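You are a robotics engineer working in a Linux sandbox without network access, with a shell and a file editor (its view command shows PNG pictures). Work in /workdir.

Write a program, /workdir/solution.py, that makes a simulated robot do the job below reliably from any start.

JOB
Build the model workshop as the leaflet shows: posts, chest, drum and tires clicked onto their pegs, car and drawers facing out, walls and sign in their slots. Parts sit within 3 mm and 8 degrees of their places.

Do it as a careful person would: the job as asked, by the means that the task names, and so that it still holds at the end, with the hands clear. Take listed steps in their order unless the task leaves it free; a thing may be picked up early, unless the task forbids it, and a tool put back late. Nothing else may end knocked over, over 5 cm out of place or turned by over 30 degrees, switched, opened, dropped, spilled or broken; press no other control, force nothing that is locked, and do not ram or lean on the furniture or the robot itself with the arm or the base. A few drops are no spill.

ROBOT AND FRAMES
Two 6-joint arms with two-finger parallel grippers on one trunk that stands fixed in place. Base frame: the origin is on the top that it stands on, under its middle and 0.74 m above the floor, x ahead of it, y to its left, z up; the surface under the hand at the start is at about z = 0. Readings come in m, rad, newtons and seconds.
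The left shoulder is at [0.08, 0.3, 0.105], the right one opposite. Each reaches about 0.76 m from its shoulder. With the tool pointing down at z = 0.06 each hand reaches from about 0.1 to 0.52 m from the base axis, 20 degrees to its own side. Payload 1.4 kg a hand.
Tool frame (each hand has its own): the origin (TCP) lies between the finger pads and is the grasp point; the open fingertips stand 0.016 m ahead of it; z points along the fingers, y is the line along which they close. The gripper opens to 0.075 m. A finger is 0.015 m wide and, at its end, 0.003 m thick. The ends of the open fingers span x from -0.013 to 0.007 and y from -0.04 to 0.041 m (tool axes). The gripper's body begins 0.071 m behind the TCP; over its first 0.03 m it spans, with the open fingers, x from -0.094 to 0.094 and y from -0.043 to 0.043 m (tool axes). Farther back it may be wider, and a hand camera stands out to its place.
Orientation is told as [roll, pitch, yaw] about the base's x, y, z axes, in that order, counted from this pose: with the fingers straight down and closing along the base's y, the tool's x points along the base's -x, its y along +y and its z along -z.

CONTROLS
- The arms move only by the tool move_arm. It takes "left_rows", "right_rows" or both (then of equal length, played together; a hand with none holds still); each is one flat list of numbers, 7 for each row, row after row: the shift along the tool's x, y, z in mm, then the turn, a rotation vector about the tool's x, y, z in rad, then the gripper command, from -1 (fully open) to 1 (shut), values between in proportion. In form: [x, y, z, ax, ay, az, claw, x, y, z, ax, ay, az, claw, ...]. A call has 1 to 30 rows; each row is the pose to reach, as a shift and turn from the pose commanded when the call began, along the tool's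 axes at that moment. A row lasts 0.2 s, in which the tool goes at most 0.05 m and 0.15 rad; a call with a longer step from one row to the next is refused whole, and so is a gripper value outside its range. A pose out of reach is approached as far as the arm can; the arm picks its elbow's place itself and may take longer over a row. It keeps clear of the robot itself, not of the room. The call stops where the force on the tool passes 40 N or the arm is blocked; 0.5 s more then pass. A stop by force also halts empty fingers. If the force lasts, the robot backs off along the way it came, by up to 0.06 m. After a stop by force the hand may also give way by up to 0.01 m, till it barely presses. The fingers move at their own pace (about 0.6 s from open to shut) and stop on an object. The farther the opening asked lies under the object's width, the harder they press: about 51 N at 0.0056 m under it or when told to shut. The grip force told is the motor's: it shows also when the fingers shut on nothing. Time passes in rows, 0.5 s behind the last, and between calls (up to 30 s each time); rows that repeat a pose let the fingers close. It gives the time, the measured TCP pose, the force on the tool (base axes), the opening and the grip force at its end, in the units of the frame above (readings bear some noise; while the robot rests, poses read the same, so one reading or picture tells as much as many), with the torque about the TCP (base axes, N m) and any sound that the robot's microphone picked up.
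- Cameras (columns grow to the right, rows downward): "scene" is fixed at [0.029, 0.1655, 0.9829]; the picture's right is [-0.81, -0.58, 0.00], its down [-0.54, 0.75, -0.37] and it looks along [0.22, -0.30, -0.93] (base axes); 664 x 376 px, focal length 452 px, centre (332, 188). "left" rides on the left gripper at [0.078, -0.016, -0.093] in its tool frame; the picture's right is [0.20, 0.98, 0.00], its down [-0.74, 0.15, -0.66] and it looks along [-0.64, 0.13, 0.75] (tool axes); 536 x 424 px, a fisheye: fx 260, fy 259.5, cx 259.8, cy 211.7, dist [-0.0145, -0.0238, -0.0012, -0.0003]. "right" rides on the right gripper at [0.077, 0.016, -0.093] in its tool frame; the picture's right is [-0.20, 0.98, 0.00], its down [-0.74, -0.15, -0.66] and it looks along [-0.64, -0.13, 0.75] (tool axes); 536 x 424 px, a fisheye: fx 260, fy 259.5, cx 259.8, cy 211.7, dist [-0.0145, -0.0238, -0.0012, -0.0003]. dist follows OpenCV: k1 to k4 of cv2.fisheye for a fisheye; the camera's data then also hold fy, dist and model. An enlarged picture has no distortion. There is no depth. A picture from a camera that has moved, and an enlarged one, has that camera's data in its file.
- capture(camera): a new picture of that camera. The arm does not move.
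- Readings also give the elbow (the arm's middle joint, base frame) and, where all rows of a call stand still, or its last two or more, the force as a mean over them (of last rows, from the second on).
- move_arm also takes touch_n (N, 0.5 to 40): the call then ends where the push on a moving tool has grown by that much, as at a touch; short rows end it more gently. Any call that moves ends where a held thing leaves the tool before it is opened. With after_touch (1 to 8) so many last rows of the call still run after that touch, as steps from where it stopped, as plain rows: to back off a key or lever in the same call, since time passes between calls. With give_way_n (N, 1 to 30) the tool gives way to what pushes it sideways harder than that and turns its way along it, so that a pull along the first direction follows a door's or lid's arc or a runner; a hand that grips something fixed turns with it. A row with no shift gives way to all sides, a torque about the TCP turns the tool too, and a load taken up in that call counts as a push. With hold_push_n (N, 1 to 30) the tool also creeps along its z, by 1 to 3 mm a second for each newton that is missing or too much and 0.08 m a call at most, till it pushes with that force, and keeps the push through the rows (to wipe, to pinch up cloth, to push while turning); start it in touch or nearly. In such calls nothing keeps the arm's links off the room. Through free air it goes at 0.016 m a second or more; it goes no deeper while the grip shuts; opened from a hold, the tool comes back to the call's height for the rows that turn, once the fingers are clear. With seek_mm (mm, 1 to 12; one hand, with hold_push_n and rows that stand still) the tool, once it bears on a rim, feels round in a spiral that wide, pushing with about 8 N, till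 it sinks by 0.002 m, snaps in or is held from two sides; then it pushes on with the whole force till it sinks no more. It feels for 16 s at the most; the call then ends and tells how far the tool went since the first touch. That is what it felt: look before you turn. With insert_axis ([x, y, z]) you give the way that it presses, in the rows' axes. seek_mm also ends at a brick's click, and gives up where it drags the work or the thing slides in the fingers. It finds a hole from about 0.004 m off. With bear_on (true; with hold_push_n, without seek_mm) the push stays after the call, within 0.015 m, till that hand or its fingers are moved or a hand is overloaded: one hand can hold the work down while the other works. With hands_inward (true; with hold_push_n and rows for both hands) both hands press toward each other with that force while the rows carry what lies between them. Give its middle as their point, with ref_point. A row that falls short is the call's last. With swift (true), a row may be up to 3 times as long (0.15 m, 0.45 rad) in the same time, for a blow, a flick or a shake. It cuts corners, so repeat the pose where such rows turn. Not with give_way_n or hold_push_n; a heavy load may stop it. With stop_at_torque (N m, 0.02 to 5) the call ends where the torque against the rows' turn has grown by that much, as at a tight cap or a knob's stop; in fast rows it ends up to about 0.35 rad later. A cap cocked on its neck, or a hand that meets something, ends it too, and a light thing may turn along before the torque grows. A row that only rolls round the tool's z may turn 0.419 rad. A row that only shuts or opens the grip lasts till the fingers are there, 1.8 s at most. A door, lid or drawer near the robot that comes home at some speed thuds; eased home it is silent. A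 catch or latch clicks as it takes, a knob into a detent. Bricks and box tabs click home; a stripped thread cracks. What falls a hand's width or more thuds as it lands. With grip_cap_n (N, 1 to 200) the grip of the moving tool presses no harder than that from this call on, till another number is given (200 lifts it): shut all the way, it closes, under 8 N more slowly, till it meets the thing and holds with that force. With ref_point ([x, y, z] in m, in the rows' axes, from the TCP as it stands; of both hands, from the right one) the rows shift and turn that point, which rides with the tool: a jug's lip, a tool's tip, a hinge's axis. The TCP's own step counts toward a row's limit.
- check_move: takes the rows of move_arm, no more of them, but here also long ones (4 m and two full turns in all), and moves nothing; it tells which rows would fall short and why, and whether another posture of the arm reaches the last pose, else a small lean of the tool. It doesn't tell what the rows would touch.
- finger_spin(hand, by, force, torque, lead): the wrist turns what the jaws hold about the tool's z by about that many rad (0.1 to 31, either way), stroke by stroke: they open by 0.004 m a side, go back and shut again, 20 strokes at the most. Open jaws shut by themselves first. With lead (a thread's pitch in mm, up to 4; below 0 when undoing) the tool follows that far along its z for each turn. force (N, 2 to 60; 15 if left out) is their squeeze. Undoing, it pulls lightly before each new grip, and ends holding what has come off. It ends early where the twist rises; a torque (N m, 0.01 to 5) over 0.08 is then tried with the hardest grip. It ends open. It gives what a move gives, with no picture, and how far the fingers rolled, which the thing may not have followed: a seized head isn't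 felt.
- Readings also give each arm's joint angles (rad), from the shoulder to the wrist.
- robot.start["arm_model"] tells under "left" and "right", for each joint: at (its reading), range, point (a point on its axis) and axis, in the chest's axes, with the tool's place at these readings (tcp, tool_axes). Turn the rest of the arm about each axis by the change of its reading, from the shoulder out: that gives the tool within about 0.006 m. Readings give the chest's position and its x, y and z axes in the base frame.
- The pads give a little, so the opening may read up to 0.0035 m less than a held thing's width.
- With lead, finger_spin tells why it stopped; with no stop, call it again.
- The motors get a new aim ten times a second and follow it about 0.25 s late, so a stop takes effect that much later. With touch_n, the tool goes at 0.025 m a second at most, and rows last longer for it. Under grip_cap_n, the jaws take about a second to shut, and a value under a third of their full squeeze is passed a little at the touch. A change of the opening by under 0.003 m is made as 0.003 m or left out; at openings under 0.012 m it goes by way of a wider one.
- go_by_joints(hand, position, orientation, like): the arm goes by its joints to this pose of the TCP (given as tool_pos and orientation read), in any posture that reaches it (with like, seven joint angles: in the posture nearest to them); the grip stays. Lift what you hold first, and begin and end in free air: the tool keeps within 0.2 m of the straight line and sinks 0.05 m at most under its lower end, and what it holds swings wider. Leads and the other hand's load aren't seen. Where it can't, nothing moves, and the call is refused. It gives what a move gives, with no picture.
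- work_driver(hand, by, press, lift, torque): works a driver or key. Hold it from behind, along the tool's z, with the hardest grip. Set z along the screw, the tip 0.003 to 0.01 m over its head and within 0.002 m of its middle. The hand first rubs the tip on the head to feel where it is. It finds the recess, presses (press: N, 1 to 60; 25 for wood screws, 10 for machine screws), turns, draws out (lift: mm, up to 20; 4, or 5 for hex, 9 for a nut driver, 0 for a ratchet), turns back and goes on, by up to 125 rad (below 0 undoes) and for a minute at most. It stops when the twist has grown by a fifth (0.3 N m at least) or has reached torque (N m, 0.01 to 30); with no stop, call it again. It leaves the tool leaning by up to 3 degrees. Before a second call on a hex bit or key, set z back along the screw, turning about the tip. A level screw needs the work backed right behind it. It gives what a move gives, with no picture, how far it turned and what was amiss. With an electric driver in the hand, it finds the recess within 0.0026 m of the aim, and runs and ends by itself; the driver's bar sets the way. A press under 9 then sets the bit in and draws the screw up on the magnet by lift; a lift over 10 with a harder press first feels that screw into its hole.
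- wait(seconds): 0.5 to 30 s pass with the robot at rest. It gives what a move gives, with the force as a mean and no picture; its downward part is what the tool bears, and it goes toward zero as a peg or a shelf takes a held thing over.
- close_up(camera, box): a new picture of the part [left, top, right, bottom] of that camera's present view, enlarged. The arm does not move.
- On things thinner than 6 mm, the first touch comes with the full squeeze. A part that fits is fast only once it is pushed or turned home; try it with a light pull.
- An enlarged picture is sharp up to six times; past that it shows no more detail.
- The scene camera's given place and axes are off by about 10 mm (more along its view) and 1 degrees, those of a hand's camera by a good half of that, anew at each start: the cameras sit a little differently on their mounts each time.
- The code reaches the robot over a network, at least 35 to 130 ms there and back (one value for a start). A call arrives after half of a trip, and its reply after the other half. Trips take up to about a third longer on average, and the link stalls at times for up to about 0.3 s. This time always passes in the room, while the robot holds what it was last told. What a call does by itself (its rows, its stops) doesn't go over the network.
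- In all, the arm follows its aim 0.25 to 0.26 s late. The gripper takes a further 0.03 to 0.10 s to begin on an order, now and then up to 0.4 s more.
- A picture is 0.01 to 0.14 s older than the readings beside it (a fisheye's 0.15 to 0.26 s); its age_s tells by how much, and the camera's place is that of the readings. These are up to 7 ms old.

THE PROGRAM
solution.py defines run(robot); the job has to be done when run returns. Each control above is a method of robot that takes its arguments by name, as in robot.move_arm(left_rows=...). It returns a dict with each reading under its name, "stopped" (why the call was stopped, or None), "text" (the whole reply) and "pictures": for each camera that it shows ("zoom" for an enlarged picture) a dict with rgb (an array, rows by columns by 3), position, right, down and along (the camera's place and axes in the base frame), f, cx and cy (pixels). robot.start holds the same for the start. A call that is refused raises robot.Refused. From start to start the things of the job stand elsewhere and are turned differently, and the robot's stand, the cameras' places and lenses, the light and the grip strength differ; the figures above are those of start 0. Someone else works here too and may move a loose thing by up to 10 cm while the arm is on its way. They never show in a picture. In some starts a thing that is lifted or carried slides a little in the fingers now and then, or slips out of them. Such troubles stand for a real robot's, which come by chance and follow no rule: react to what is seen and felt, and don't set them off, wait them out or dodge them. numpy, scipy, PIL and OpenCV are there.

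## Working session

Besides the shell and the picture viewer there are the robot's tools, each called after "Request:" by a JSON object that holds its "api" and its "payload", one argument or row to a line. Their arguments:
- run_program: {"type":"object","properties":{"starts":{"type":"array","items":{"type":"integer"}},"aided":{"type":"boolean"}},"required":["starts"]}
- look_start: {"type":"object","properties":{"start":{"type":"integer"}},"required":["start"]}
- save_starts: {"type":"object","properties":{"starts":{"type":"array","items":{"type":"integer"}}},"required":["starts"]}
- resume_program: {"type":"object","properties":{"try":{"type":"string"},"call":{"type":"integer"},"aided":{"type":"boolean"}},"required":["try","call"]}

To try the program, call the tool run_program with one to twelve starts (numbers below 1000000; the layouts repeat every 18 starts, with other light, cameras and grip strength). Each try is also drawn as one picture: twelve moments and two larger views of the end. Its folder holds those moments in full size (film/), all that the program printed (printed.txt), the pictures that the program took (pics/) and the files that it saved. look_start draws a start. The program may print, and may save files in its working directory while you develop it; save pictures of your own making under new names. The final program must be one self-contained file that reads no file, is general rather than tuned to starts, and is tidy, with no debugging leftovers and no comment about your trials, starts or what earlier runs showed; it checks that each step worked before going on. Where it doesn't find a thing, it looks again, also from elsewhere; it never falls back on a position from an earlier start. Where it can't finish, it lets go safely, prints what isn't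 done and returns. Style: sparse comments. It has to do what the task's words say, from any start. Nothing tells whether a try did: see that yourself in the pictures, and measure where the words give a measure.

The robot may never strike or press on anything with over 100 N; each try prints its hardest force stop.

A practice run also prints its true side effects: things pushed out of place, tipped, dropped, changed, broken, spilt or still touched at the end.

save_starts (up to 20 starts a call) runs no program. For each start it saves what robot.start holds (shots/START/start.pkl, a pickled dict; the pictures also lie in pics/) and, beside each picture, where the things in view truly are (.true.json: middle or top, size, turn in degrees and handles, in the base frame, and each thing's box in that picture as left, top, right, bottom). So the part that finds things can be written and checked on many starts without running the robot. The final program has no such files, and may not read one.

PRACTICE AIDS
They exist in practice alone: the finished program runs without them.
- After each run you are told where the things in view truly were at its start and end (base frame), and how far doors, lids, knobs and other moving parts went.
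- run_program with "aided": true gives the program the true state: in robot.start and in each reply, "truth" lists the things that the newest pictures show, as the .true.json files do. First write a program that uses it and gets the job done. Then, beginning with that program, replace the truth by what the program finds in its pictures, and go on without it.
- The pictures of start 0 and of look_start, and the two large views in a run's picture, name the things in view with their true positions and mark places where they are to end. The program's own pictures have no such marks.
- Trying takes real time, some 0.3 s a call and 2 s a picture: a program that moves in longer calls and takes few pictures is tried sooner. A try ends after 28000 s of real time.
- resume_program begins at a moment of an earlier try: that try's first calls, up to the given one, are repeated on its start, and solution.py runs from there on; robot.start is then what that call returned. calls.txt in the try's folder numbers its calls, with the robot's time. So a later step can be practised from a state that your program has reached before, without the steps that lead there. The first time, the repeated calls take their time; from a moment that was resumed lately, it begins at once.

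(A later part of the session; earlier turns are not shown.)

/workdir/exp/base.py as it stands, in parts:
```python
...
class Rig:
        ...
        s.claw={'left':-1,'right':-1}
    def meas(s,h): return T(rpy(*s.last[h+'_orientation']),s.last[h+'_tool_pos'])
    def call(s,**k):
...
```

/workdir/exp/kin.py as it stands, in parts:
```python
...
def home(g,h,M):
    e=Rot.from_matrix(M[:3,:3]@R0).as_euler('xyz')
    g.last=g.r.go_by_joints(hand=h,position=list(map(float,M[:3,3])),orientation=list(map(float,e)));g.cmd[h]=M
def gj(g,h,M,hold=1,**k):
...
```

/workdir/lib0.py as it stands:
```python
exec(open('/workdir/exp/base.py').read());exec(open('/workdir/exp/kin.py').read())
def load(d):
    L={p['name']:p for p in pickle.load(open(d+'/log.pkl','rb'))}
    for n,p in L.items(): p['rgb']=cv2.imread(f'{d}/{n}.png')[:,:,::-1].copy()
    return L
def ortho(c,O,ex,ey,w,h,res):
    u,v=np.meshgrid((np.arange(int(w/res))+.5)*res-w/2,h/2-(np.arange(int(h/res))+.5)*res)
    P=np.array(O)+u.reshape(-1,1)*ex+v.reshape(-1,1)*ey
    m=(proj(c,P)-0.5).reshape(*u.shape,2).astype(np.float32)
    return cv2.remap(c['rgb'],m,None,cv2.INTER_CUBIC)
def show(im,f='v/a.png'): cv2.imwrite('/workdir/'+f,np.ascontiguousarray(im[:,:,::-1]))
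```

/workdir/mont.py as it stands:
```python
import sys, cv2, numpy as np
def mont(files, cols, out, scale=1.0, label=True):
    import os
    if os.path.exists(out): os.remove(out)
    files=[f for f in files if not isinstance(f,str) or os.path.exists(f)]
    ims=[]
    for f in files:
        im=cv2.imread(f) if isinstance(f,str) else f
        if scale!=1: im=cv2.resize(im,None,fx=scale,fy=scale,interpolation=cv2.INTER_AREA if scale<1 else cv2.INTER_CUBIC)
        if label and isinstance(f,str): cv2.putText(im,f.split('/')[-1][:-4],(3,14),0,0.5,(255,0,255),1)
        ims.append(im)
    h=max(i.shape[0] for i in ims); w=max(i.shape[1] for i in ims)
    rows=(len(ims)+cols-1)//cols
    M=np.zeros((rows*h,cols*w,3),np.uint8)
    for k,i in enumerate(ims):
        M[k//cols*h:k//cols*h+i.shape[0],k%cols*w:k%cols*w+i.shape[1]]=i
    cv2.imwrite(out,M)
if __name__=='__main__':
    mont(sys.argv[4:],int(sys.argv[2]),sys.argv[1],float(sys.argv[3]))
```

View /workdir/v/a.png

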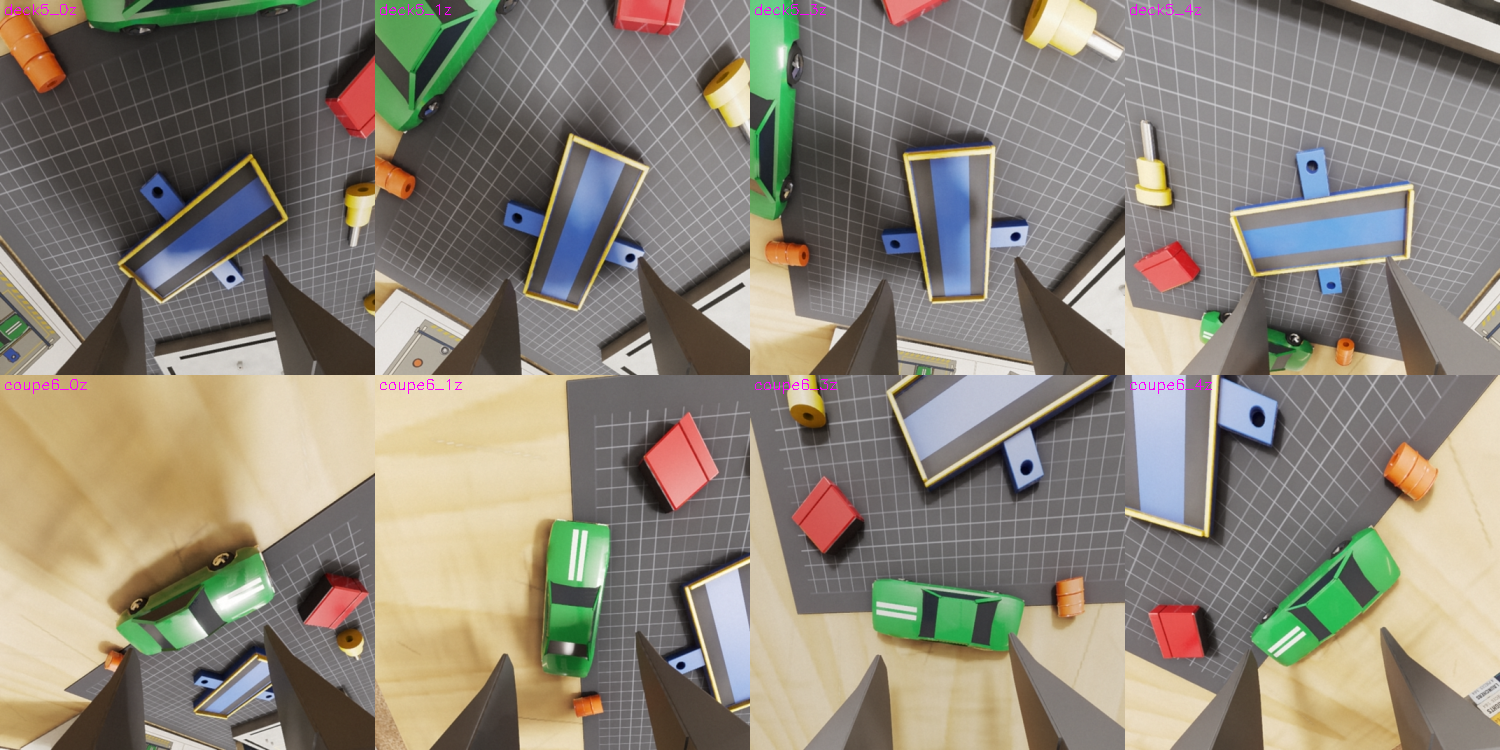

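View /workdir/v/b.png

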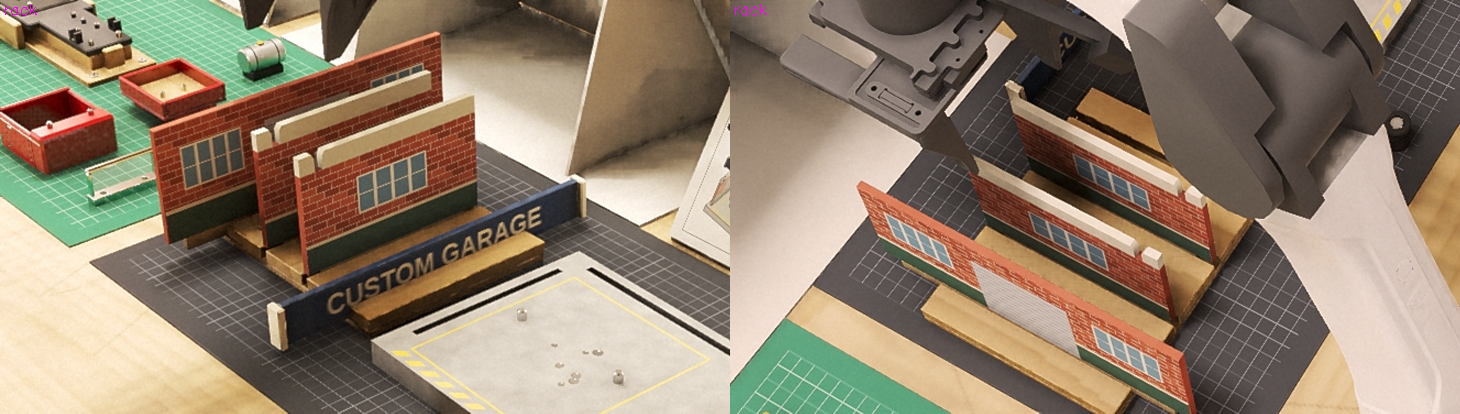

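```bash
cd /workdir; mkdir -p src; cat > src/a_geom.py <<'E'
"""Builds the model workshop with two arms, guided by the hand cameras."""
import itertools

import cv2
import numpy as np
from scipy.optimize import least_squares
from scipy.spatial import ConvexHull

MM = 0.001
DEG = np.pi / 180
EX, EY, EZ = np.eye(3)
HANDS = ("left", "right")


class Trouble(Exception):
    """A step did not work out."""


# ---------------------------------------------------------------- geometry

def rot(v):
    return cv2.Rodrigues(np.asarray(v, float))[0]


def rotvec(R):
    w = 0.5 * np.array([R[2, 1] - R[1, 2], R[0, 2] - R[2, 0], R[1, 0] - R[0, 1]])
    s, c = np.linalg.norm(w), 0.5 * (R[0, 0] + R[1, 1] + R[2, 2] - 1)
    if s < 1e-4 and c < 0:
        return cv2.Rodrigues(np.ascontiguousarray(R[:3, :3]))[0].ravel()
    return w if s < 1e-9 else w * (np.arctan2(s, c) / s)


def pose(R=None, p=(0, 0, 0)):
    T = np.eye(4)
    if R is not None:
        T[:3, :3] = R
    T[:3, 3] = p
    return T


def shift(x, y, z):
    return pose(None, (x, y, z))


def turn(v):
    return pose(rot(v))


def inv(T):
    return pose(T[:3, :3].T, -T[:3, :3].T @ T[:3, 3])


def apply(T, P):
    return np.asarray(P) @ T[:3, :3].T + T[:3, 3]


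def nudge(T, d):
    """T shifted by d[:3] and turned about its origin by d[3:], in the outer axes."""
    return pose(rot(d[3:]) @ T[:3, :3], T[:3, 3] + d[:3])


def delta(A, B):
    """The nudge that takes A to B."""
    return np.r_[B[:3, 3] - A[:3, 3], rotvec(B[:3, :3] @ A[:3, :3].T)]


def lifted(T, h):
    return shift(0, 0, h) @ T


def norm(v):
    return np.linalg.norm(v, axis=-1)


def unit(v):
    v = np.asarray(v, float)
    return v / np.maximum(norm(v), 1e-12)[..., None]


def swing(a, b):
    """The least rotation that takes direction a to direction b."""
    w = np.cross(unit(a), unit(b))
    return rot(unit(w) * np.arctan2(norm(w), unit(a) @ unit(b)))


def heading(v):
    return np.arctan2(v[1], v[0])


def wrap(a, period=2 * np.pi):
    return (a + period / 2) % period - period / 2


def ramp(x, lo, hi):
    return np.clip((x - lo) / (hi - lo), 0, 1)


class Solid:
    """A convex piece, given by its corners in mm."""

    def __init__(self, corners, colour=None):
        self.colour = colour
        pts = np.asarray(corners, float) * MM
        hull = ConvexHull(pts)
        self.points = pts[hull.vertices]
        self.centre = self.points.mean(0)
        self.radius = norm(self.points - self.centre).max()
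        _, first, face = np.unique(np.round(hull.equations, 5) + 0.0, axis=0, return_index=True, return_inverse=True)
        face = face.ravel()
        self.n, self.d = hull.equations[first, :3], hull.equations[first, 3]
        ends, sides = [], []
        for i, (tri, near) in enumerate(zip(hull.simplices, hull.neighbors)):
            for k, j in enumerate(near):
                if j > i and face[i] != face[j]:
                    ends.append(pts[np.delete(tri, k)])
                    sides.append((face[i], face[j]))
        self.ends, self.sides = np.array(ends), np.array(sides)
        self.sharp = (self.n[self.sides[:, 0]] * self.n[self.sides[:, 1]]).sum(1) < 0.5

    def entry(self, eye, D, grow=0.0):
        """Where the rays eye + t D go in; inf for those that miss."""
        slope = D @ self.n.T
        t = -(self.n @ eye + self.d - grow) / np.where(np.abs(slope) < 1e-12, 1e-12, slope)
        near = np.where(slope < 0, t, -np.inf).max(1)
        far = np.where(slope >= 0, t, np.inf).min(1)
        return np.where((near < far) & (far > 0), near, np.inf)

    def gap(self, P):
        return (P @ self.n.T + self.d).max(-1)


def box(x, y, z, colour=None):
    return Solid(list(itertools.product(*[(-v, v) if np.isscalar(v) else v for v in (x, y, z)])), colour)


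def ring(r, z, at=(0, 0), n=24):
    a = np.arange(n) * 2 * np.pi / n
    return np.c_[at[0] + r * np.cos(a), at[1] + r * np.sin(a), np.full(n, z)]


def lathe(profile, colour=None, at=(0, 0), n=24):
    return Solid(np.vstack([ring(r, z, at, n) for r, z in profile]), colour)


def patch(corners, facing, cue, weight=1.0):
    """The outline of a flat mark (mm) whose inside is richer in `cue`."""
    P = np.asarray(corners, float) * MM
    out = []
    for a, b in zip(P, np.roll(P, -1, 0)):
        away = unit(np.cross(b - a, facing))
        away *= np.sign(away @ (a - P.mean(0)))
        out.append((a, b, away, np.asarray(facing, float), cue, weight))
    return out


def rect(x, y, z):
    x, y = [(-v, v) if np.isscalar(v) else v for v in (x, y)]
    return np.array([(x[0], y[0], z), (x[1], y[0], z), (x[1], y[1], z), (x[0], y[1], z)], float)
E
cat > src/c_vision.py <<'E'


# ---------------------------------------------------------------- pictures

# Middle hue, its half width (degrees), and the saturations between which the colour sets in.
HUES = {"yellow": (52, 9, 0.30, 0.60), "orange": (22, 11, 0.35, 0.70), "red": (357, 14, 0.15, 0.50),
        "blue": (220, 22, 0.15, 0.45), "green": (128, 35, 0.15, 0.45), "brick": (10, 13, 0.25, 0.50)}


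class View:
    """A picture with its lens and the pose of its camera."""

    def __init__(self, picture, T, gains=(1, 1, 1)):
        self.rgb = picture["rgb"].astype(np.float32) * (np.float32(gains) / 255)
        self.f = np.array([picture["f"], picture.get("fy", picture["f"])])
        self.c = np.array([picture["cx"], picture["cy"]])
        self.dist = picture["dist"] if picture.get("model") == "fisheye" else None
        self.size = np.array(self.rgb.shape[1::-1])
        self.T = T
        self.cues = {}

    @property
    def eye(self):
        return self.T[:3, 3]

    def bend(self, a):
        k, b = self.dist, a * a
        return a * (1 + b * (k[0] + b * (k[1] + b * (k[2] + b * k[3]))))

    def project(self, P):
        d = (np.asarray(P) - self.eye) @ self.T[:3, :3]
        if self.dist is None:
            return self.c + self.f * d[..., :2] / np.maximum(d[..., 2:], 1e-4)
        r = np.maximum(norm(d[..., :2]), 1e-9)
        a = np.minimum(np.arctan2(r, d[..., 2]), 1.5)
        return self.c + self.f * d[..., :2] * (self.bend(a) / r)[..., None]

    def rays(self, uv):
        m = (np.asarray(uv, float) - self.c) / self.f
        if self.dist is not None:
            r, grid = np.maximum(norm(m), 1e-9), np.linspace(0, 1.5, 400)
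            m = m * (np.tan(np.interp(r, self.bend(grid), grid)) / r)[..., None]
        return unit(np.concatenate([m, np.ones_like(m[..., :1])], -1)) @ self.T[:3, :3].T

    def on_level(self, uv, z):
        D = self.rays(uv)
        return self.eye + D * ((z - self.eye[2]) / np.minimum(D[..., 2], -1e-3))[..., None]

    def shows(self, uv, margin=3):
        ok = ((uv > margin) & (uv < self.size - margin)).all(-1)
        return ok if self.dist is None else ok & (norm(uv - self.c) < 0.97 * self.f[0] - margin)

    def cue(self, name):
        if name not in self.cues:
            self.cues[name] = self.make_cue(name)
        return self.cues[name]

    def make_cue(self, name):
        if name == "smooth":
            return cv2.GaussianBlur(self.rgb, (0, 0), 0.7)
        if name == "hsv":
            return cv2.cvtColor(self.cue("smooth"), cv2.COLOR_RGB2HSV)
        if name == "any":
            return np.sqrt(self.cue("smooth") + 0.02)
        r, g, b = cv2.split(self.cue("smooth"))
        if name in ("light", "dark"):
            light = np.sqrt((r + g + b) / 3 + 0.02)
            return 2 * light if name == "light" else -2 * light
        if name == "paint":
            return 2 * (np.minimum(r, g) - b) / (np.maximum(r, g) + 0.1)
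        hue, sat, val = cv2.split(self.cue("hsv"))
        middle, half, lo, hi = HUES[name]
        near = ramp(np.abs(wrap(hue - middle, 360)), half + 5, half - 2)
        return (near * ramp(sat, lo, hi) * ramp(val, 0.06, 0.14)).astype(np.float32)

    def read(self, name, uv):
        uv = np.asarray(uv, np.float32) - 0.5
        if uv.ndim == 2:
            return self.read(name, uv[:, None] + 0.5)[:, 0]
        return cv2.remap(self.cue(name), uv, None, cv2.INTER_LINEAR, borderMode=cv2.BORDER_REPLICATE)


class Shape:
    """Convex pieces and flat marks."""

    def __init__(self, solids, marks=(), creases=0.3):
        self.solids, self.marks, self.creases = list(solids), list(marks), creases
        self.points = np.vstack([s.points for s in self.solids])
        self.lo, self.hi = self.points.min(0), self.points.max(0)
        self.centre = (self.lo + self.hi) / 2
        self.radius = norm(self.points - self.centre).max()

    def entry(self, T, eye, D, grow=0.0, colour=None):
        eye, D = apply(inv(T), eye), D @ T[:3, :3]
        t = np.full(len(D), np.inf)
        for s in self.solids:
            if colour is None or s.colour == colour:
                to = s.centre - eye
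                near = np.flatnonzero(norm(np.cross(D, to)) < (s.radius + 2 * abs(grow)) * norm(D))
                if len(near):
                    t[near] = np.minimum(t[near], s.entry(eye, D[near], grow))
        return t

    def edges(self, eye):
        """The edges that face the eye, as ends, outward ways, cues, weights and whether they are rims."""
        A, B, O, cue, weight, rim = [], [], [], [], [], []
        for s in self.solids:
            if s.colour is None:
                continue
            front = (s.n @ eye + s.d > 0)[s.sides]
            outline = front[:, 0] != front[:, 1]
            keep = outline | (front[:, 0] & s.sharp & (self.creases > 0))
            A += list(s.ends[keep, 0])
            B += list(s.ends[keep, 1])
            O += list(s.n[s.sides[keep]].sum(1))
            cue += [s.colour if o else "any" for o in outline[keep]]
            weight += [1.0 if o else self.creases for o in outline[keep]]
            rim += list(outline[keep])
        for a, b, away, facing, name, w in self.marks:
            if facing @ unit(eye - a) > 0.08:
                for store, value in zip((A, B, O, cue, weight, rim), (a, b, away, name, w, False)):
                    store.append(value)
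        return [np.array(v) for v in (A, B, O, cue, weight, rim)]


class Contour:
    """Points on the visible edges of a shape in one view."""

    def __init__(self, shape, T, view, blockers=(), spacing=5.0):
        self.view = view
        A, B, O, cue, weight, rim = shape.edges(apply(inv(T), view.eye))
        step = spacing * max(norm(apply(T, shape.centre) - view.eye), 0.08) / view.f[0]
        length = norm(B - A)
        ends = np.cumsum(length)
        at = np.arange(step / 2, ends[-1], max(step, ends[-1] / 2500))
        e = np.searchsorted(ends, at)
        P = apply(T, B[e] + (A[e] - B[e]) * ((ends[e] - at) / length[e])[:, None])
        uv = view.project(P)
        keep = view.shows(uv) & ((P - view.eye) @ view.T[:3, 2] > 0.01)
        P, uv, e = P[keep], uv[keep], e[keep]
        keep = shape.entry(T, view.eye, P - view.eye, -0.1 * MM) > 0.999
        for other, at_pose, grow in blockers:
            keep[keep] = other.entry(at_pose, view.eye, P[keep] - view.eye, grow) > 1
        P, uv, e = P[keep], uv[keep], e[keep]
        along = view.project(P + unit(B - A)[e] @ T[:3, :3].T * 1e-4) - uv
        n = unit(along[:, ::-1] * [1, -1])
        n *= np.where(((view.project(P + O[e] @ T[:3, :3].T * 1e-4) - uv) * n).sum(1) < 0, -1, 1)[:, None]
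        self.cue, self.weight = cue[e].astype("U8"), weight[e] * ramp(norm(along) / 1e-4 * step / spacing, 0, 0.7)
        beside = view.rays(uv + 2 * n)
        for colour in set(self.cue[rim[e]]):
            inner = np.flatnonzero(rim[e] & (self.cue == colour))
            inner = inner[np.isfinite(shape.entry(T, view.eye, beside[inner], colour=colour))]
            self.cue[inner] = "any"
            self.weight[inner] *= shape.creases
        keep = self.weight > 0.05
        self.cue, self.weight, self.edge = self.cue[keep], self.weight[keep], e[keep]
        self.local, self.uv, self.n = apply(inv(T), P[keep]), uv[keep], n[keep]

    def scan(self, reach):
        """How edge-like the picture is across each point, out to `reach` pixels."""
        self.step = max(0.5, reach / 24)
        self.s = np.arange(-int(reach / self.step) - 1, int(reach / self.step) + 2) * self.step
        self.strength = np.zeros((len(self.uv), len(self.s)), np.float32)
        side = self.n[:, ::-1] * [1, -1]
        gap = max(1.0, self.step)

        def fall(name, i, by):
            line = self.uv[i, None] + self.s[:, None] * self.n[i, None]
            return sum(self.view.read(name, line + (k * side[i] - by * self.n[i])[:, None])
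                       - self.view.read(name, line + (k * side[i] + by * self.n[i])[:, None]) for k in (-1, 1)) / 2

        for name in set(self.cue):
            i = np.flatnonzero(self.cue == name)
            if name == "any":
                self.strength[i] = 1.2 * norm(fall("any", i, gap))
            elif name in HUES:
                gate = 0.08 + np.clip(1.5 * fall(name, i, gap + 1), 0, 1)
                self.strength[i] = 3 * norm(fall("any", i, gap)) * gate
            else:
                self.strength[i] = np.maximum(fall(name, i, gap), 0)
        self.score = self.strength / (self.strength + 0.1)

    def offsets(self, T):
        return ((self.view.project(apply(T, self.local)) - self.uv) * self.n).sum(1)

    def slopes(self, T):
        P = apply(T, self.local)
        uv = self.view.project(P)
        G = np.stack([((self.view.project(P + 1e-5 * e) - uv) * self.n).sum(1) for e in np.eye(3)], 1) / 1e-5
        return np.c_[G, np.cross(P - T[:3, 3], G)]

    def score_at(self, offsets):
        k = np.clip(np.rint((offsets - self.s[0]) / self.step).astype(int), 0, len(self.s) - 1)
        return self.score[np.arange(len(self.uv)), k]

    def peaks(self, offsets, width):
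        """The edge that each point most likely belongs to, and how sure that is."""
        S = self.strength
        top = (S[:, 1:-1] >= S[:, :-2]) & (S[:, 1:-1] > S[:, 2:])
        merit = top * np.sqrt(S[:, 1:-1]) * np.exp(-0.5 * ((self.s[1:-1] - offsets[:, None]) / width) ** 2)
        i, k = np.arange(len(S)), merit.argmax(1) + 1
        a, b, c = S[i, k - 1], S[i, k], S[i, k + 1]
        fine = np.clip(0.5 * (c - a) / np.maximum(2 * b - a - c, 1e-6), -0.5, 0.5)
        return self.s[k] + fine * self.step, ramp(b, 0.03, 0.15) * (merit.max(1) > 0)


class Fit:
    """A pose with the share of edges that back it, their number, and its covariance."""

    def __init__(self, T, share=0.0, count=0.0, cov=None, contours=()):
        self.T, self.share, self.count, self.cov, self.contours = T, share, count, cov, contours


def spread(mm, deg):
    return np.diag(np.r_[np.broadcast_to(mm, 3) * MM, np.broadcast_to(deg, 3) * DEG] ** 2)


def search(contours, T, mean, cov):
    """The best pose within the scanned reach, by a narrowing random search."""
    rng = np.random.default_rng(0)
    J = [c.slopes(T) for c in contours]
    total = sum(c.weight.sum() for c in contours)
    info, off = np.linalg.inv(cov), delta(mean, T)
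    reach = min(c.s[-1] for c in contours)
    seen = sum(j.T @ (j * c.weight[:, None]) for j, c in zip(J, contours)) / total
    best, C = np.zeros(6), np.linalg.inv(info + seen / (0.5 * reach) ** 2)
    centre, scores = best, [c.score for c in contours]
    for blur in (7, 7, 5, 3, 3, 1):
        D = np.vstack([best, rng.normal(size=(300, 6)) @ np.linalg.cholesky(C).T + centre])
        for c, raw in zip(contours, scores):
            c.score = cv2.blur(cv2.dilate(raw, np.ones((1, blur), np.uint8)), (blur, 1))
        merit = sum(c.score_at(D @ j.T) @ c.weight for j, c in zip(J, contours)) / total
        merit -= 0.004 * (((D + off) @ info) * (D + off)).sum(1)
        elite = D[np.argsort(-merit)[:25]]
        best, centre, C = elite[0], elite.mean(0), 0.15 * C + np.cov(elite.T)
    return nudge(T, best)


def fit(shape, T, cov, views, blockers=(), reach=(12, 5), mean=None):
    """Fits the shape's edges to the views, from T, which is known to within cov."""
    mean = T if mean is None else mean
    info, H, contours = np.linalg.inv(cov), None, []
    for r in reach:
        contours = [Contour(shape, T, v, blockers, 7.0 if r > 6 else 4.0) for v in views]
        contours = [c for c in contours if len(c.uv)]
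        if sum(len(c.uv) for c in contours) < 8:
            return Fit(T, cov=cov)
        for c in contours:
            c.scan(r)
        if r > 6:
            T = search(contours, T, mean, cov)
            continue
        for width in (r, r / 2, r / 3, r / 4, 1.0):
            H, g = info.copy(), -info @ delta(mean, T)
            for c in contours:
                now = c.offsets(T)
                goal, sure = c.peaks(now, max(width, 1.5))
                c.miss = goal - now
                c.backed = sure * ramp(np.abs(c.miss), 2.2, 1.2)
                w = 0.5 * c.weight * sure / (1 + (c.miss / max(width, 1.0)) ** 2) ** 2
                J = c.slopes(T)
                H += J.T @ (J * w[:, None])
                g += J.T @ (w * c.miss)
            T = nudge(T, np.linalg.solve(H, g))
    count = sum(c.weight @ c.backed for c in contours)
    return Fit(T, count / sum(c.weight.sum() for c in contours), count, np.linalg.inv(H), contours)
E
cat > src/d_parts.py <<'E'


# ---------------------------------------------------------------- the kit (mm; z up, the open side toward -y)

def slab_shape():
    marks = patch(rect(100, (68.2, 73.5), 0), EZ, "dark")
    for side in (-1, 1):
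        marks += patch(rect((side * 107.3, side * 112.6), 56, 0), EZ, "dark")
    for x, y in ((-97.0, None), (22.7, None), (None, 56.6), (None, -67.2)):
        line = rect((-97, 22.7), (y - 0.8, y + 0.8), 0) if x is None else rect((x - 0.8, x + 0.8), (-67.2, 56.6), 0)
        marks += [m for m in patch(line, EZ, "paint", 0.7) if norm(m[1] - m[0]) > 0.01]
    for x in -103.3 + 13.86 * np.arange(15):
        marks += patch([(x, -78, 0), (x + 6.9, -78, 0), (x + 12, -71.5, 0), (x + 5.1, -71.5, 0)], EZ, "paint", 0.7)
    marks += patch(rect(120, 80, 0), EZ, "any")
    return Shape([box(120, 80, (-17, 0))], marks)


SLAB = slab_shape()
E
cat > dev.py <<'E'
import glob,pickle,time,sys
_src=''.join(open(f).read() for f in sorted(glob.glob('/workdir/src/[a-y]_*.py')))
exec(compile(_src,'SRC','exec'))
np.set_printoptions(precision=3,suppress=True,linewidth=170)
from mont import mont
def load(d,img=True):
    L={p['name']:p for p in pickle.load(open(d+'/log.pkl','rb'))}
    if img:
        for n,p in L.items(): p['rgb']=cv2.imread(f'{d}/{n}.png')[:,:,::-1].copy()
    return L
def campose(p):
    U,_,V=np.linalg.svd(np.array([p['right'],p['down'],p['along']]).T);return pose(U@V,p['position'])
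def overlay(v,f,txt=None,sc=1):
    im=(np.clip(v.rgb,0,1)[:,:,::-1]*255).astype(np.uint8).copy()
    if sc!=1: im=cv2.resize(im,None,fx=sc,fy=sc,interpolation=cv2.INTER_CUBIC)
    for ff in (f if isinstance(f,list) else [f]):
      for c in ff.contours:
        if c.view is v:
            for u,b in zip(v.project(apply(ff.T,c.local)),c.backed):
                cv2.circle(im,(int(u[0]*sc),int(u[1]*sc)),1,(0,255,0) if b>0.5 else (255,0,255),-1)
    if txt: cv2.putText(im,txt,(3,20),0,0.7,(255,255,0),2)
    return im
def dd(d): return np.r_[d[:3]*1000,d[3:]/DEG].round(2)
FINGERBOX=Shape([Solid([(x,s*y,z) for x,y,z in [(8,37,17),(-14,37,17),(8,42,17),(-14,42,17),(8,37,-75),(8,62,-75),(-95,37,-75),(-95,62,-75)]]) for s in(-1,1)]+[box((-95,10),65,(-160,-68))])
def toolpose(st,h):
    r=st[h+'_orientation'];return pose(rot(EZ*r[2])@rot(EY*r[1])@rot(EX*r[0])@np.diag([-1.,1,-1]),st[h+'_tool_pos'])
E
cat > t1.py <<'E'
from dev import *
out={}
for run in ('007_start13','007_start0','007_start10'):
    L=load('runs/'+run);ims=[]
    for n,p in L.items():
        h='right' if n.startswith('right') else 'left' if n.startswith('left') else None
        if not h or n.endswith('z'): continue
        t=[t for t in p['truth'] if 'slab' in t['name']][0]
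        T0=pose(rot(EZ*t['yaw']*DEG),[*t['centre'][:2],0.019])
        v=View(p,campose(p));z=View(L[n+'z'],campose(p));bl=[(FINGERBOX,toolpose(p['state'],h),0.003)]
        t0=time.time()
        f=fit(SLAB,T0,spread(10,3),[v],bl,reach=(30,20,10,5,3))
        f2=fit(SLAB,f.T,spread(10,3),[z],bl,reach=(5,3))
        print(run,n,dd(delta(T0,f.T)),round(f.share,2),int(f.count),dd(delta(f.T,f2.T)),round(f2.share,2),round(time.time()-t0,2)) if run.endswith('13') else 0
        out[run,n]=dict(T0=T0,T=f.T,Tz=f2.T,cam=campose(p),state=p['state'],share=f.share,cov=f.cov,h=h)
        ims.append(overlay(v,f,n))
    if run.endswith('13'): mont(ims[::3],4,'v/a.png',0.75)
pickle.dump(out,open('cal1.pkl','wb'))
E
python3 t1.py
```

```text
007_start13 right00 [ 1.23 11.63 11.56  0.47 -3.47 -0.28] 0.94 643 [-0.15 -0.12  0.22 -0.02  0.09  0.01] 0.96 0.15
007_start13 right01 [-5.3  11.23 20.12  2.19 -2.55 -1.45] 0.96 603 [-0.34 -0.04  0.09 -0.09 -0.16  0.01] 0.99 0.11
007_start13 right02 [ 3.08  2.87 11.42 -0.49 -2.26 -0.96] 0.81 461 [-0.24 -0.04  0.16  0.04  0.05  0.06] 0.83 0.12
007_start13 right03 [ 4.07 -1.95 -0.8  -1.79 -1.76  0.31] 0.84 461 [-0.16  0.08  0.38  0.12  0.02  0.07] 0.88 0.11
007_start13 right04 [ 4.55  8.94 13.93  0.56 -2.83 -1.06] 0.93 523 [-0.15 -0.03  0.34  0.09  0.12  0.04] 0.95 0.11
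007_start13 right05 [ 4.72 14.91  9.88  0.95 -3.6  -0.25] 0.98 608 [-0.17  0.12  0.38  0.06  0.11  0.02] 0.98 0.1
007_start13 right06 [ 1.2  12.08 20.08  2.14 -2.88 -1.17] 0.93 537 [-0.2   0.1   0.26  0.02  0.   -0.02] 0.95 0.1
007_start13 right07 [ 8.07  1.41  4.94 -0.59 -2.53 -0.61] 0.98 585 [ 0.2   0.19  0.61  0.04 -0.13 -0.03] 0.99 0.1
007_start13 right08 [-0.84 18.77 18.31  2.93 -3.44 -0.33] 0.94 552 [-0.02  0.15  0.12  0.05 -0.02 -0.  ] 0.96 0.11
007_start13 right09 [ 3.04  3.97 20.02  1.81 -2.53 -1.5 ] 0.87 515 [-0.04  0.01  0.41  0.02 -0.11 -0.04] 0.92 0.07
007_start13 right10 [ 3.84 -4.44 -0.3  -1.18 -2.36 -0.61] 0.98 653 [ 0.25 -0.04  0.25 -0.03 -0.01  0.01] 0.99 0.08
007_start13 right11 [ 7.37  9.9  13.4   1.48 -3.69 -0.67] 0.98 588 [ 0.25  0.1   0.19 -0.1  -0.22 -0.02] 0.98 0.07
007_start13 right12 [ 1.66 -2.    0.13 -1.17 -2.77  0.04] 0.94 569 [ 0.29  0.07  0.2  -0.13 -0.12  0.1 ] 0.98 0.08
007_start13 right13 [ 2.25  6.64 15.39  1.46 -3.88 -0.99] 0.97 591 [ 0.07  0.08  0.16 -0.22 -0.13 -0.02] 1.0 0.08
007_start13 left00 [ -6.49 -13.29   6.43  -4.1   -0.41  -2.04] 0.9 607 [ 0.03 -0.03  0.1  -0.17  0.08  0.04] 0.92 0.09
007_start13 left01 [-14.65  -6.56  -5.75  -0.77   3.35  -0.92] 0.96 580 [-0.32 -0.18 -0.14 -0.   -0.24  0.01] 0.99 0.07
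007_start13 left02 [ -8.37 -13.08   5.18  -3.05   0.08  -2.55] 0.94 676 [-0.03 -0.03  0.27 -0.05 -0.01 -0.05] 0.96 0.08
007_start13 left03 [-10.82 -16.49   7.64  -2.17  -0.82  -3.01] 0.95 573 [ 0.04 -0.05  0.29 -0.17 -0.11  0.03] 0.96 0.07
007_start13 left04 [-10.82 -16.28   0.08  -2.18   0.88  -2.68] 0.97 628 [ 0.12  0.13  0.31 -0.22 -0.05  0.06] 0.98 0.08
007_start13 left05 [ -3.99 -15.92  14.04  -3.22  -2.38  -2.46] 0.91 513 [ 0.3   0.14  0.21 -0.03 -0.09  0.08] 0.94 0.07
007_start13 left06 [ -4.88 -18.73   7.3   -3.45  -0.89  -2.57] 0.97 619 [ 0.22  0.01  0.22 -0.01 -0.16  0.05] 0.97 0.08
007_start13 left07 [-10.7  -16.48  -3.09  -2.08   1.53  -2.09] 0.98 644 [ 0.19  0.04  0.32 -0.1  -0.14  0.02] 0.98 0.09
007_start13 left08 [ -8.33 -16.12   7.2   -1.58  -0.68  -2.51] 0.89 572 [ 0.12  0.01  0.25 -0.05 -0.11  0.01] 0.89 0.08
007_start13 left09 [-11.38 -18.91   0.76  -1.33   0.86  -2.37] 0.86 516 [ 0.09 -0.04  0.29  0.04 -0.1   0.05] 0.9 0.07
007_start13 left10 [  2.3  -11.99   7.38  -3.83  -2.38  -1.51] 0.97 605 [ 0.04  0.32  0.02 -0.1   0.06 -0.04] 0.98 0.07
007_start13 left11 [ -1.78 -12.86   5.18  -2.63  -0.62  -2.42] 0.98 711 [ 0.07  0.02  0.21  0.    0.06 -0.01] 0.99 0.08
007_start13 left12 [ -0.29 -10.33  11.38  -2.4   -2.27  -2.52] 0.97 551 [-0.18  0.18  0.21 -0.01  0.17  0.02] 0.99 0.07
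007_start13 left13 [ -7.52 -13.69  -0.46  -1.22   1.77  -1.48] 0.91 578 [-0.24  0.16  0.19 -0.01  0.07 -0.02] 0.94 0.07
```

```bash
cd /workdir; cat > t2.py <<'E'
from dev import *
out=pickle.load(open('cal1.pkl','rb'))
ns={};exec(open('lib0.py').read(),ns)
fk,ik=ns['fk'],ns['ik']
def mount(h):
    p={'right':([0.0775,0.0162,-0.094],[-0.203,0.9792,0],[-0.643,-0.1333,0.7542]),'left':([0.0785,-0.0173,-0.0949],[0.203,0.9792,0],[-0.643,0.1333,0.7542])}[h]
    r,a=np.array(p[1]),np.array(p[2]);U,_,V=np.linalg.svd(np.array([r,np.cross(a,r),a]).T);return pose(U@V,p[0])
def grav(q):
    a=np.array([q[1],q[1]+q[2]-0.2401,q[1]+q[2]+q[3]]);return a
def build(x,names):
    o={};k=0
    for n,m in names: o[n]=x[k:k+m];k+=m
    return o
def model(h,q,o):
    q=q+o.get('dq',0)
    if 'flex' in o:
        a=grav(q);t4=0.1*np.sin(a[2]);t3=0.25*np.sin(a[1])+t4;t2=0.4*np.sin(a[0])+t3
        q=q+np.array([0,t2,t3,t4,0,0])*np.r_[0,o['flex'],0,0]
    if 'gain' in o: q=q+o['gain']*(q-np.array([0.7,0.3,1.6,1,1.57,0]))
    return fk(h,q)@nudge(mount(h),o['m'])
for names in ([('m',6),('s',6)],[('m',6),('s',6),('dq',6)],[('m',6),('s',6),('dq',6),('flex',3)],[('m',6),('s',6),('dq',6),('gain',6)]):
  print(names)
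  for run in ('007_start13','007_start0','007_start10'):
    for h in HANDS:
        D=[d for (r,n),d in out.items() if r==run and d['h']==h and d['share']>0.7]
        Q=[ik(h,d['cam']@inv(mount(h))) for d in D]
        def res(x,pri=True):
            o=build(x,names);R=[]
            for d,q in zip(D,Q):
                S=model(h,q,o)@inv(d['cam'])@d['Tz']
                R.append(delta(nudge(d['T0'],o['s']),S)*np.r_[[1000]*3,[300]*3])
            R=np.array(R)
            return np.r_[R.ravel(),x*np.r_[[100]*6,200,200,200,200,200,50,[5]*(len(x)-12)]] if pri else R
        s=least_squares(res,np.zeros(sum(m for n,m in names)));R=res(s.x,False);o=build(s.x,names)
        print(run[4:],h[0],len(D),'rms mm',R[:,:3].std(0).round(2),'deg',(R[:,3:].std(0)/300/DEG).round(2),'m',dd(o['m']).round(1),'s',dd(o['s']).round(1),*[(k,(o[k]/DEG).round(1)) for k in o if k not in 'ms'])
E
python3 t2.py | sed 's/array//g; s/  */ /g'
```

```text
[('m', 6), ('s', 6)]
start13 l 14 rms mm [2.17 2. 4.91] deg [0.25 0.53 0.37] m [ 1.1 -5. 6.3 -0.1 0.6 -4.2] s [ -4.2 -13.8 -2. -3.2 0.4 1.5]
start13 r 14 rms mm [2.77 3.54 6.55] deg [0.72 0.32 0.63] m [ 5.6 -3.8 15.1 0.1 0.2 -3. ] s [ 3. 10.6 -2.7 0.2 -3.6 2. ]
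start0 l 14 rms mm [1.33 0.99 1.87] deg [0.18 0.18 0.16] m [ 2.6 -1.8 -6.9 -0. 0.1 -1.3] s [-1.6 -4.2 2.2 -1.5 0.8 1. ]
start0 r 14 rms mm [2.41 2.34 3.92] deg [0.34 0.26 0.46] m [ 4.5 -2.5 5.2 -0.2 0.3 0.4] s [ 2.2 4.6 -0.1 -0.4 -1.3 2. ]
start10 l 14 rms mm [1.4 1.13 3.14] deg [0.32 0.33 0.12] m [-6. 9.8 8.5 -0.1 -0.4 1.9] s [ -0.3 -11.7 2.7 -2.9 -1. 0.8]
start10 r 13 rms mm [2. 1.64 3.46] deg [0.14 0.37 0.6 ] m [-3.8 -8.6 0.7 0.1 0.6 -1.4] s [ 2.2 -0.1 0.6 -1.4 -1. 1.6]
[('m', 6), ('s', 6), ('dq', 6)]
start13 l 14 rms mm [0.66 0.6 0.28] deg [0.14 0.14 0.1 ] m [ 1.6 3.3 0.6 0.1 0.4 -0. ] s [-5.9 2.2 0.2 -0.2 0.1 1.2] ('dq', ([-0.1, -0.2, 0.7, 1.8, 2.1, 3.3]))
start13 r 14 rms mm [0.52 0.41 0.29] deg [0.08 0.16 0.08] m [ 3.1 1.8 7.2 0.3 0.1 -0. ] s [-7. -3.7 -0.7 0.5 0.2 -0.7] ('dq', ([-2.1, -0.3, 1.2, 2. , -2.6, -1.8]))
start0 l 14 rms mm [0.6 0.59 0.35] deg [0.16 0.12 0.11] m [ 2.8 0.7 -8.1 0. 0. -0. ] s [-1.9 -0.1 -0.6 -0.5 0.4 0.6] ('dq', ([ 0.2, -0.1, 0.9, -0.3, 1. , 0.8]))
start0 r 14 rms mm [0.67 0.69 0.42] deg [0.11 0.16 0.12] m [ 3.8 -4.4 2.5 -0. 0.3 0. ] s [-1.5 -0.6 -2.4 0.5 0.8 -0.2] ('dq', ([-1.4, -0.1, 1.3, -0.1, -2. , 1.5]))
start10 l 14 rms mm [0.73 0.63 0.33] deg [0.09 0.09 0.11] m [-6.9 5.6 3.2 0. -0.5 -0. ] s [-5.8 2.8 2. -0.7 0.3 1. ] ('dq', ([-0.5, 0. , 0.4, 2.2, 0.4, -2.3]))
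start10 r 13 rms mm [0.5 0.56 0.34] deg [0.07 0.22 0.12] m [-4.5 -6.7 0.5 0.3 0.5 0. ] s [ 0.8 0.2 -0.1 0.5 0.3 0.1] ('dq', ([-1.2, -0.3, 0.8, -0.6, -2.3, -0.5]))
[('m', 6), ('s', 6), ('dq', 6), ('flex', 3)]
start13 l 14 rms mm [0.6 0.63 0.27] deg [0.09 0.09 0.1 ] m [ 1.6 3.2 1.8 0.1 0.3 -0. ] s [-4.9 1.1 0.7 -0.2 0.1 1.2] ('dq', ([-0.1, -0. , -0.6, 2.2, 2.1, 3.3])) ('flex', ([0.2, 1.8, 5.4]))
start13 r 14 rms mm [0.36 0.33 0.23] deg [0.1 0.11 0.08] m [ 3.2 1.8 8.4 0.3 0. -0. ] s [-6.4 -3. 0.8 0.4 0.1 -0.7] ('dq', ([-2.1, -0.5, 0. , 2.5, -2.5, -1.8])) ('flex', ([0.8, 1.7, 5.8]))
start0 l 14 rms mm [0.57 0.58 0.3 ] deg [0.1 0.1 0.11] m [ 2.8 0.6 -7.2 0. 0. -0. ] s [-1.4 -0.6 0.6 -0.5 0.4 0.6] ('dq', ([ 0.2, -0.1, 0.6, 0.1, 1. , 0.8])) ('flex', ([ 0.2, -1.6, 8.4]))
start0 r 14 rms mm [0.62 0.62 0.28] deg [0.12 0.1 0.12] m [ 3.8 -4.4 3.7 -0. 0.3 0. ] s [-0.8 -0. -1.6 0.5 0.8 -0.2] ('dq', ([-1.3, -0.2, 0.4, 0.3, -2. , 1.5])) ('flex', ([0.6, 0.6, 7.4]))
start10 l 14 rms mm [0.72 0.61 0.32] deg [0.09 0.07 0.11] m [-6.8 5.6 3.8 0. -0.5 -0. ] s [-5. 2. 1.3 -0.7 0.3 1. ] ('dq', ([-0.5, 0.4, -0. , 2.2, 0.4, -2.3])) ('flex', ([-0.3, 0.4, 2.9]))
start10 r 13 rms mm [0.54 0.55 0.34] deg [0.09 0.18 0.12] m [-4.5 -6.7 1.4 0.3 0.5 0. ] s [ 1.7 0.8 -0.1 0.4 0.3 0.1] ('dq', ([-1.1, -0.1, 0.7, -0.4, -2.3, -0.5])) ('flex', ([-0.3, -1.4, 4.5]))
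[('m', 6), ('s', 6), ('dq', 6), ('gain', 6)]
start13 l 14 rms mm [0.62 0.56 0.23] deg [0.08 0.1 0.1 ] m [ 1.5 3.2 0.2 0.1 0.3 -0. ] s [-6.3 2.7 1.8 -0.2 0.1 1.2] ('dq', ([-0.1, -0.2, 0.4, 2.3, 2.1, 3.3])) ('gain', ([-0.1, -0.5, -0.7, -0.8, -0.1, -0. ]))
start13 r 14 rms mm [0.42 0.3 0.24] deg [0.1 0.11 0.05] m [ 3.1 1.8 6.9 0.3 0. -0. ] s [-7.2 -3.8 2.4 0.4 0.3 -0.7] ('dq', ([-2.1, -0.3, 0.5, 2.9, -2.6, -1.8])) ('gain', ([-0.3, -0. , -0.3, -0.6, -0.1, -0. ]))
start0 l 14 rms mm [0.54 0.52 0.38] deg [0.08 0.09 0.11] m [ 2.6 0.6 -8.4 0. -0. -0. ] s [-3.2 1.5 1.4 -0.3 0.5 0.6] ('dq', ([ 0.2, -0.3, 0.6, 0.4, 1. , 0.8])) ('gain', ([-0.1, -0.4, -0.9, -1.1, -0.2, -0. ]))
start0 r 14 rms mm [0.64 0.6 0.29] deg [0.12 0.1 0.12] m [ 3.7 -4.3 1.8 -0. 0.3 0. ] s [-1.5 -0.7 1.5 0.6 0.7 -0.2] ('dq', ([-1.3, -0.4, 0.9, 0.5, -2. , 1.5])) ('gain', ([-0.1, -0.3, -0.6, -0.8, 0.2, -0. ]))
start10 l 14 rms mm [0.73 0.62 0.3 ] deg [0.07 0.07 0.1 ] m [-6.9 5.6 3.7 0. -0.5 -0. ] s [-5.8 2.9 1.2 -0.5 0.5 1. ] ('dq', ([-0.5, 0.3, -0.1, 2.7, 0.4, -2.3])) ('gain', ([-0.2, 0. , -0. , -0.3, -0.3, -0. ]))
start10 r 13 rms mm [0.49 0.53 0.34] deg [0.1 0.18 0.11] m [-4.6 -6.7 -0.1 0.3 0.5 0. ] s [-0.1 -0.5 -0.2 0.4 0.4 0.1] ('dq', ([-1.2, -0.5, 1.1, -0.6, -2.3, -0.5])) ('gain', ([-0.1, -0.5, -0.8, -0.7, -0.1, -0. ]))
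```

```bash
cd /workdir; cat > t3.py <<'E'
from dev import *
out=pickle.load(open('cal1.pkl','rb'))
ns={};exec(open('lib0.py').read(),ns)
fk,ik,rx,ry,rz=[ns[k] for k in('fk','ik','rx','ry','rz')]
exec(open('t2.py').read().split('def grav')[0].split("ns['ik']")[1])
def torque(q):
    # gravity torques of rough link masses, N m
    def U(q):
        a=np.array([q[1],q[1]+q[2]-0.2401,q[1]+q[2]+q[3]]);z=np.cumsum(np.array([0.264,0.2522,0.074])*np.cos(a))
        M=fk('right',q)
        return 9.81*(1.3*z[0]/2+1.0*(z[0]+z[1])/2+0.45*z[1]+0.4*z[2]+0.75*apply(M,[-0.04,0,-0.09])[2])
    return -np.array([(U(q+1e-4*e)-U(q))/1e-4 for e in np.eye(6)])
sets=[]
for run in ('007_start13','007_start0','007_start10'):
    for h in HANDS:
        D=[d for (r,n),d in out.items() if r==run and d['h']==h]
        Q=np.array([ik(h,d['cam']@inv(mount(h))) for d in D])
        dirn=np.sign(np.diff(Q,axis=0,prepend=[[0,0.3,1.4,1.4,1.57,0]]))
        k=[i for i,d in enumerate(D) if d['share']>0.7]
        sets.append((h,[D[i] for i in k],Q[k],np.array([torque(q) for q in Q[k]]),dirn[k]))
def run(use):
    def res(x,pri=True):
        R=[];P=[];G=x[:18].reshape(3,6)*np.array(use)
        for k,(h,D,Q,Tq,dirn) in enumerate(sets):
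            y=x[18+18*k:36+18*k];P.append(y*np.r_[[100]*6,200,200,200,200,200,50,[5]*6])
            for d,q,t,s in zip(D,Q,Tq,dirn):
                S=fk(h,q+y[12:]+G[0]*t+G[1]*np.tanh(t/0.05)+G[2]*s)@nudge(mount(h),y[:6])@inv(d['cam'])@d['Tz']
                R.append(delta(nudge(d['T0'],y[6:12]),S)*np.r_[[1000]*3,[300]*3])
        return np.r_[np.ravel(R),np.ravel(P),x[:18]*5] if pri else np.array(R)
    x=np.zeros(18+18*6)
    for it in range(2):
        r=res(x);J=np.array([(res(x+1e-5*e)-r)/1e-5 for e in np.eye(len(x))]).T;x-=np.linalg.lstsq(J,r,rcond=None)[0]
    R=res(x,False);print('rms mm',R[:,:3].std(0).round(2),'deg',(R[:,3:].std(0)/300/DEG).round(2));print((x[:18].reshape(3,6)/DEG).round(3))
    return x
o=[1]*6;z=[0]*6
run([o,z,z]);run([o,o,z]);x=run([o,o,o])
for k in range(6): y=x[18+18*k:36+18*k];print(dd(y[:6]),dd(y[6:12]),(y[12:]/DEG).round(2))
print(sets[0][3].round(2)[:5])
E
python3 t3.py
```

```text
rms mm [0.58 0.56 0.3 ] deg [0.1  0.11 0.11]
[[ 0.     0.021  0.003  0.529  0.227  2.144]
 [-0.     0.     0.    -0.    -0.    -0.   ]
 [-0.    -0.    -0.    -0.    -0.     0.   ]]
rms mm [0.53 0.5  0.3 ] deg [0.09 0.09 0.1 ]
[[ 0.     0.006 -0.09   0.254 -0.328 -0.118]
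 [-0.    -0.03   0.691  0.158  0.121  0.11 ]
 [ 0.    -0.     0.     0.     0.     0.   ]]
rms mm [0.46 0.44 0.29] deg [0.08 0.09 0.08]
[[ 0.     0.005 -0.037  0.194 -0.282 -0.271]
 [ 0.     0.099  0.29   0.16   0.114 -0.012]
 [-0.072 -0.004  0.018  0.02  -0.009 -0.034]]
[ 1.65  3.19  1.46  0.08  0.33 -0.03] [-5.12  1.48  0.32 -0.09  0.12  1.19] [-0.06  0.01 -0.22  2.23  2.16  3.31]
[ 3.12  1.83  7.81  0.28  0.03 -0.01] [-6.3  -3.1   0.58  0.32  0.23 -0.72] [-2.08 -0.16  0.27  2.51 -2.53 -1.74]
[ 2.81  0.68 -7.45  0.04  0.02 -0.01] [-1.19 -0.75 -0.6  -0.41  0.42  0.57] [0.18 0.16 0.04 0.09 1.02 0.8 ]
[ 3.73 -4.25  3.47 -0.05  0.31  0.04] [-0.52  0.23 -2.14  0.39  0.87 -0.16] [-1.33  0.11  0.35  0.33 -1.97  1.57]
[-6.92  5.74  2.95  0.01 -0.52 -0.03] [-5.58  2.7   2.05 -0.58  0.38  1.04] [-0.46  0.13 -0.09  2.29  0.43 -2.3 ]
[-4.59 -6.74  1.34  0.32  0.52  0.04] [1.67 0.91 0.39 0.35 0.36 0.12] [-1.08 -0.15 -0.07 -0.14 -2.26 -0.41]
[[-0.   10.22  5.13 -0.05  0.17  0.  ]
 [-0.   10.3   4.94 -0.24 -0.35 -0.01]
 [-0.    7.9   5.49  0.39 -0.    0.01]
 [-0.    6.15  5.74  0.67 -0.04  0.01]
 [-0.    9.44  5.4   0.23 -0.17  0.01]]
```

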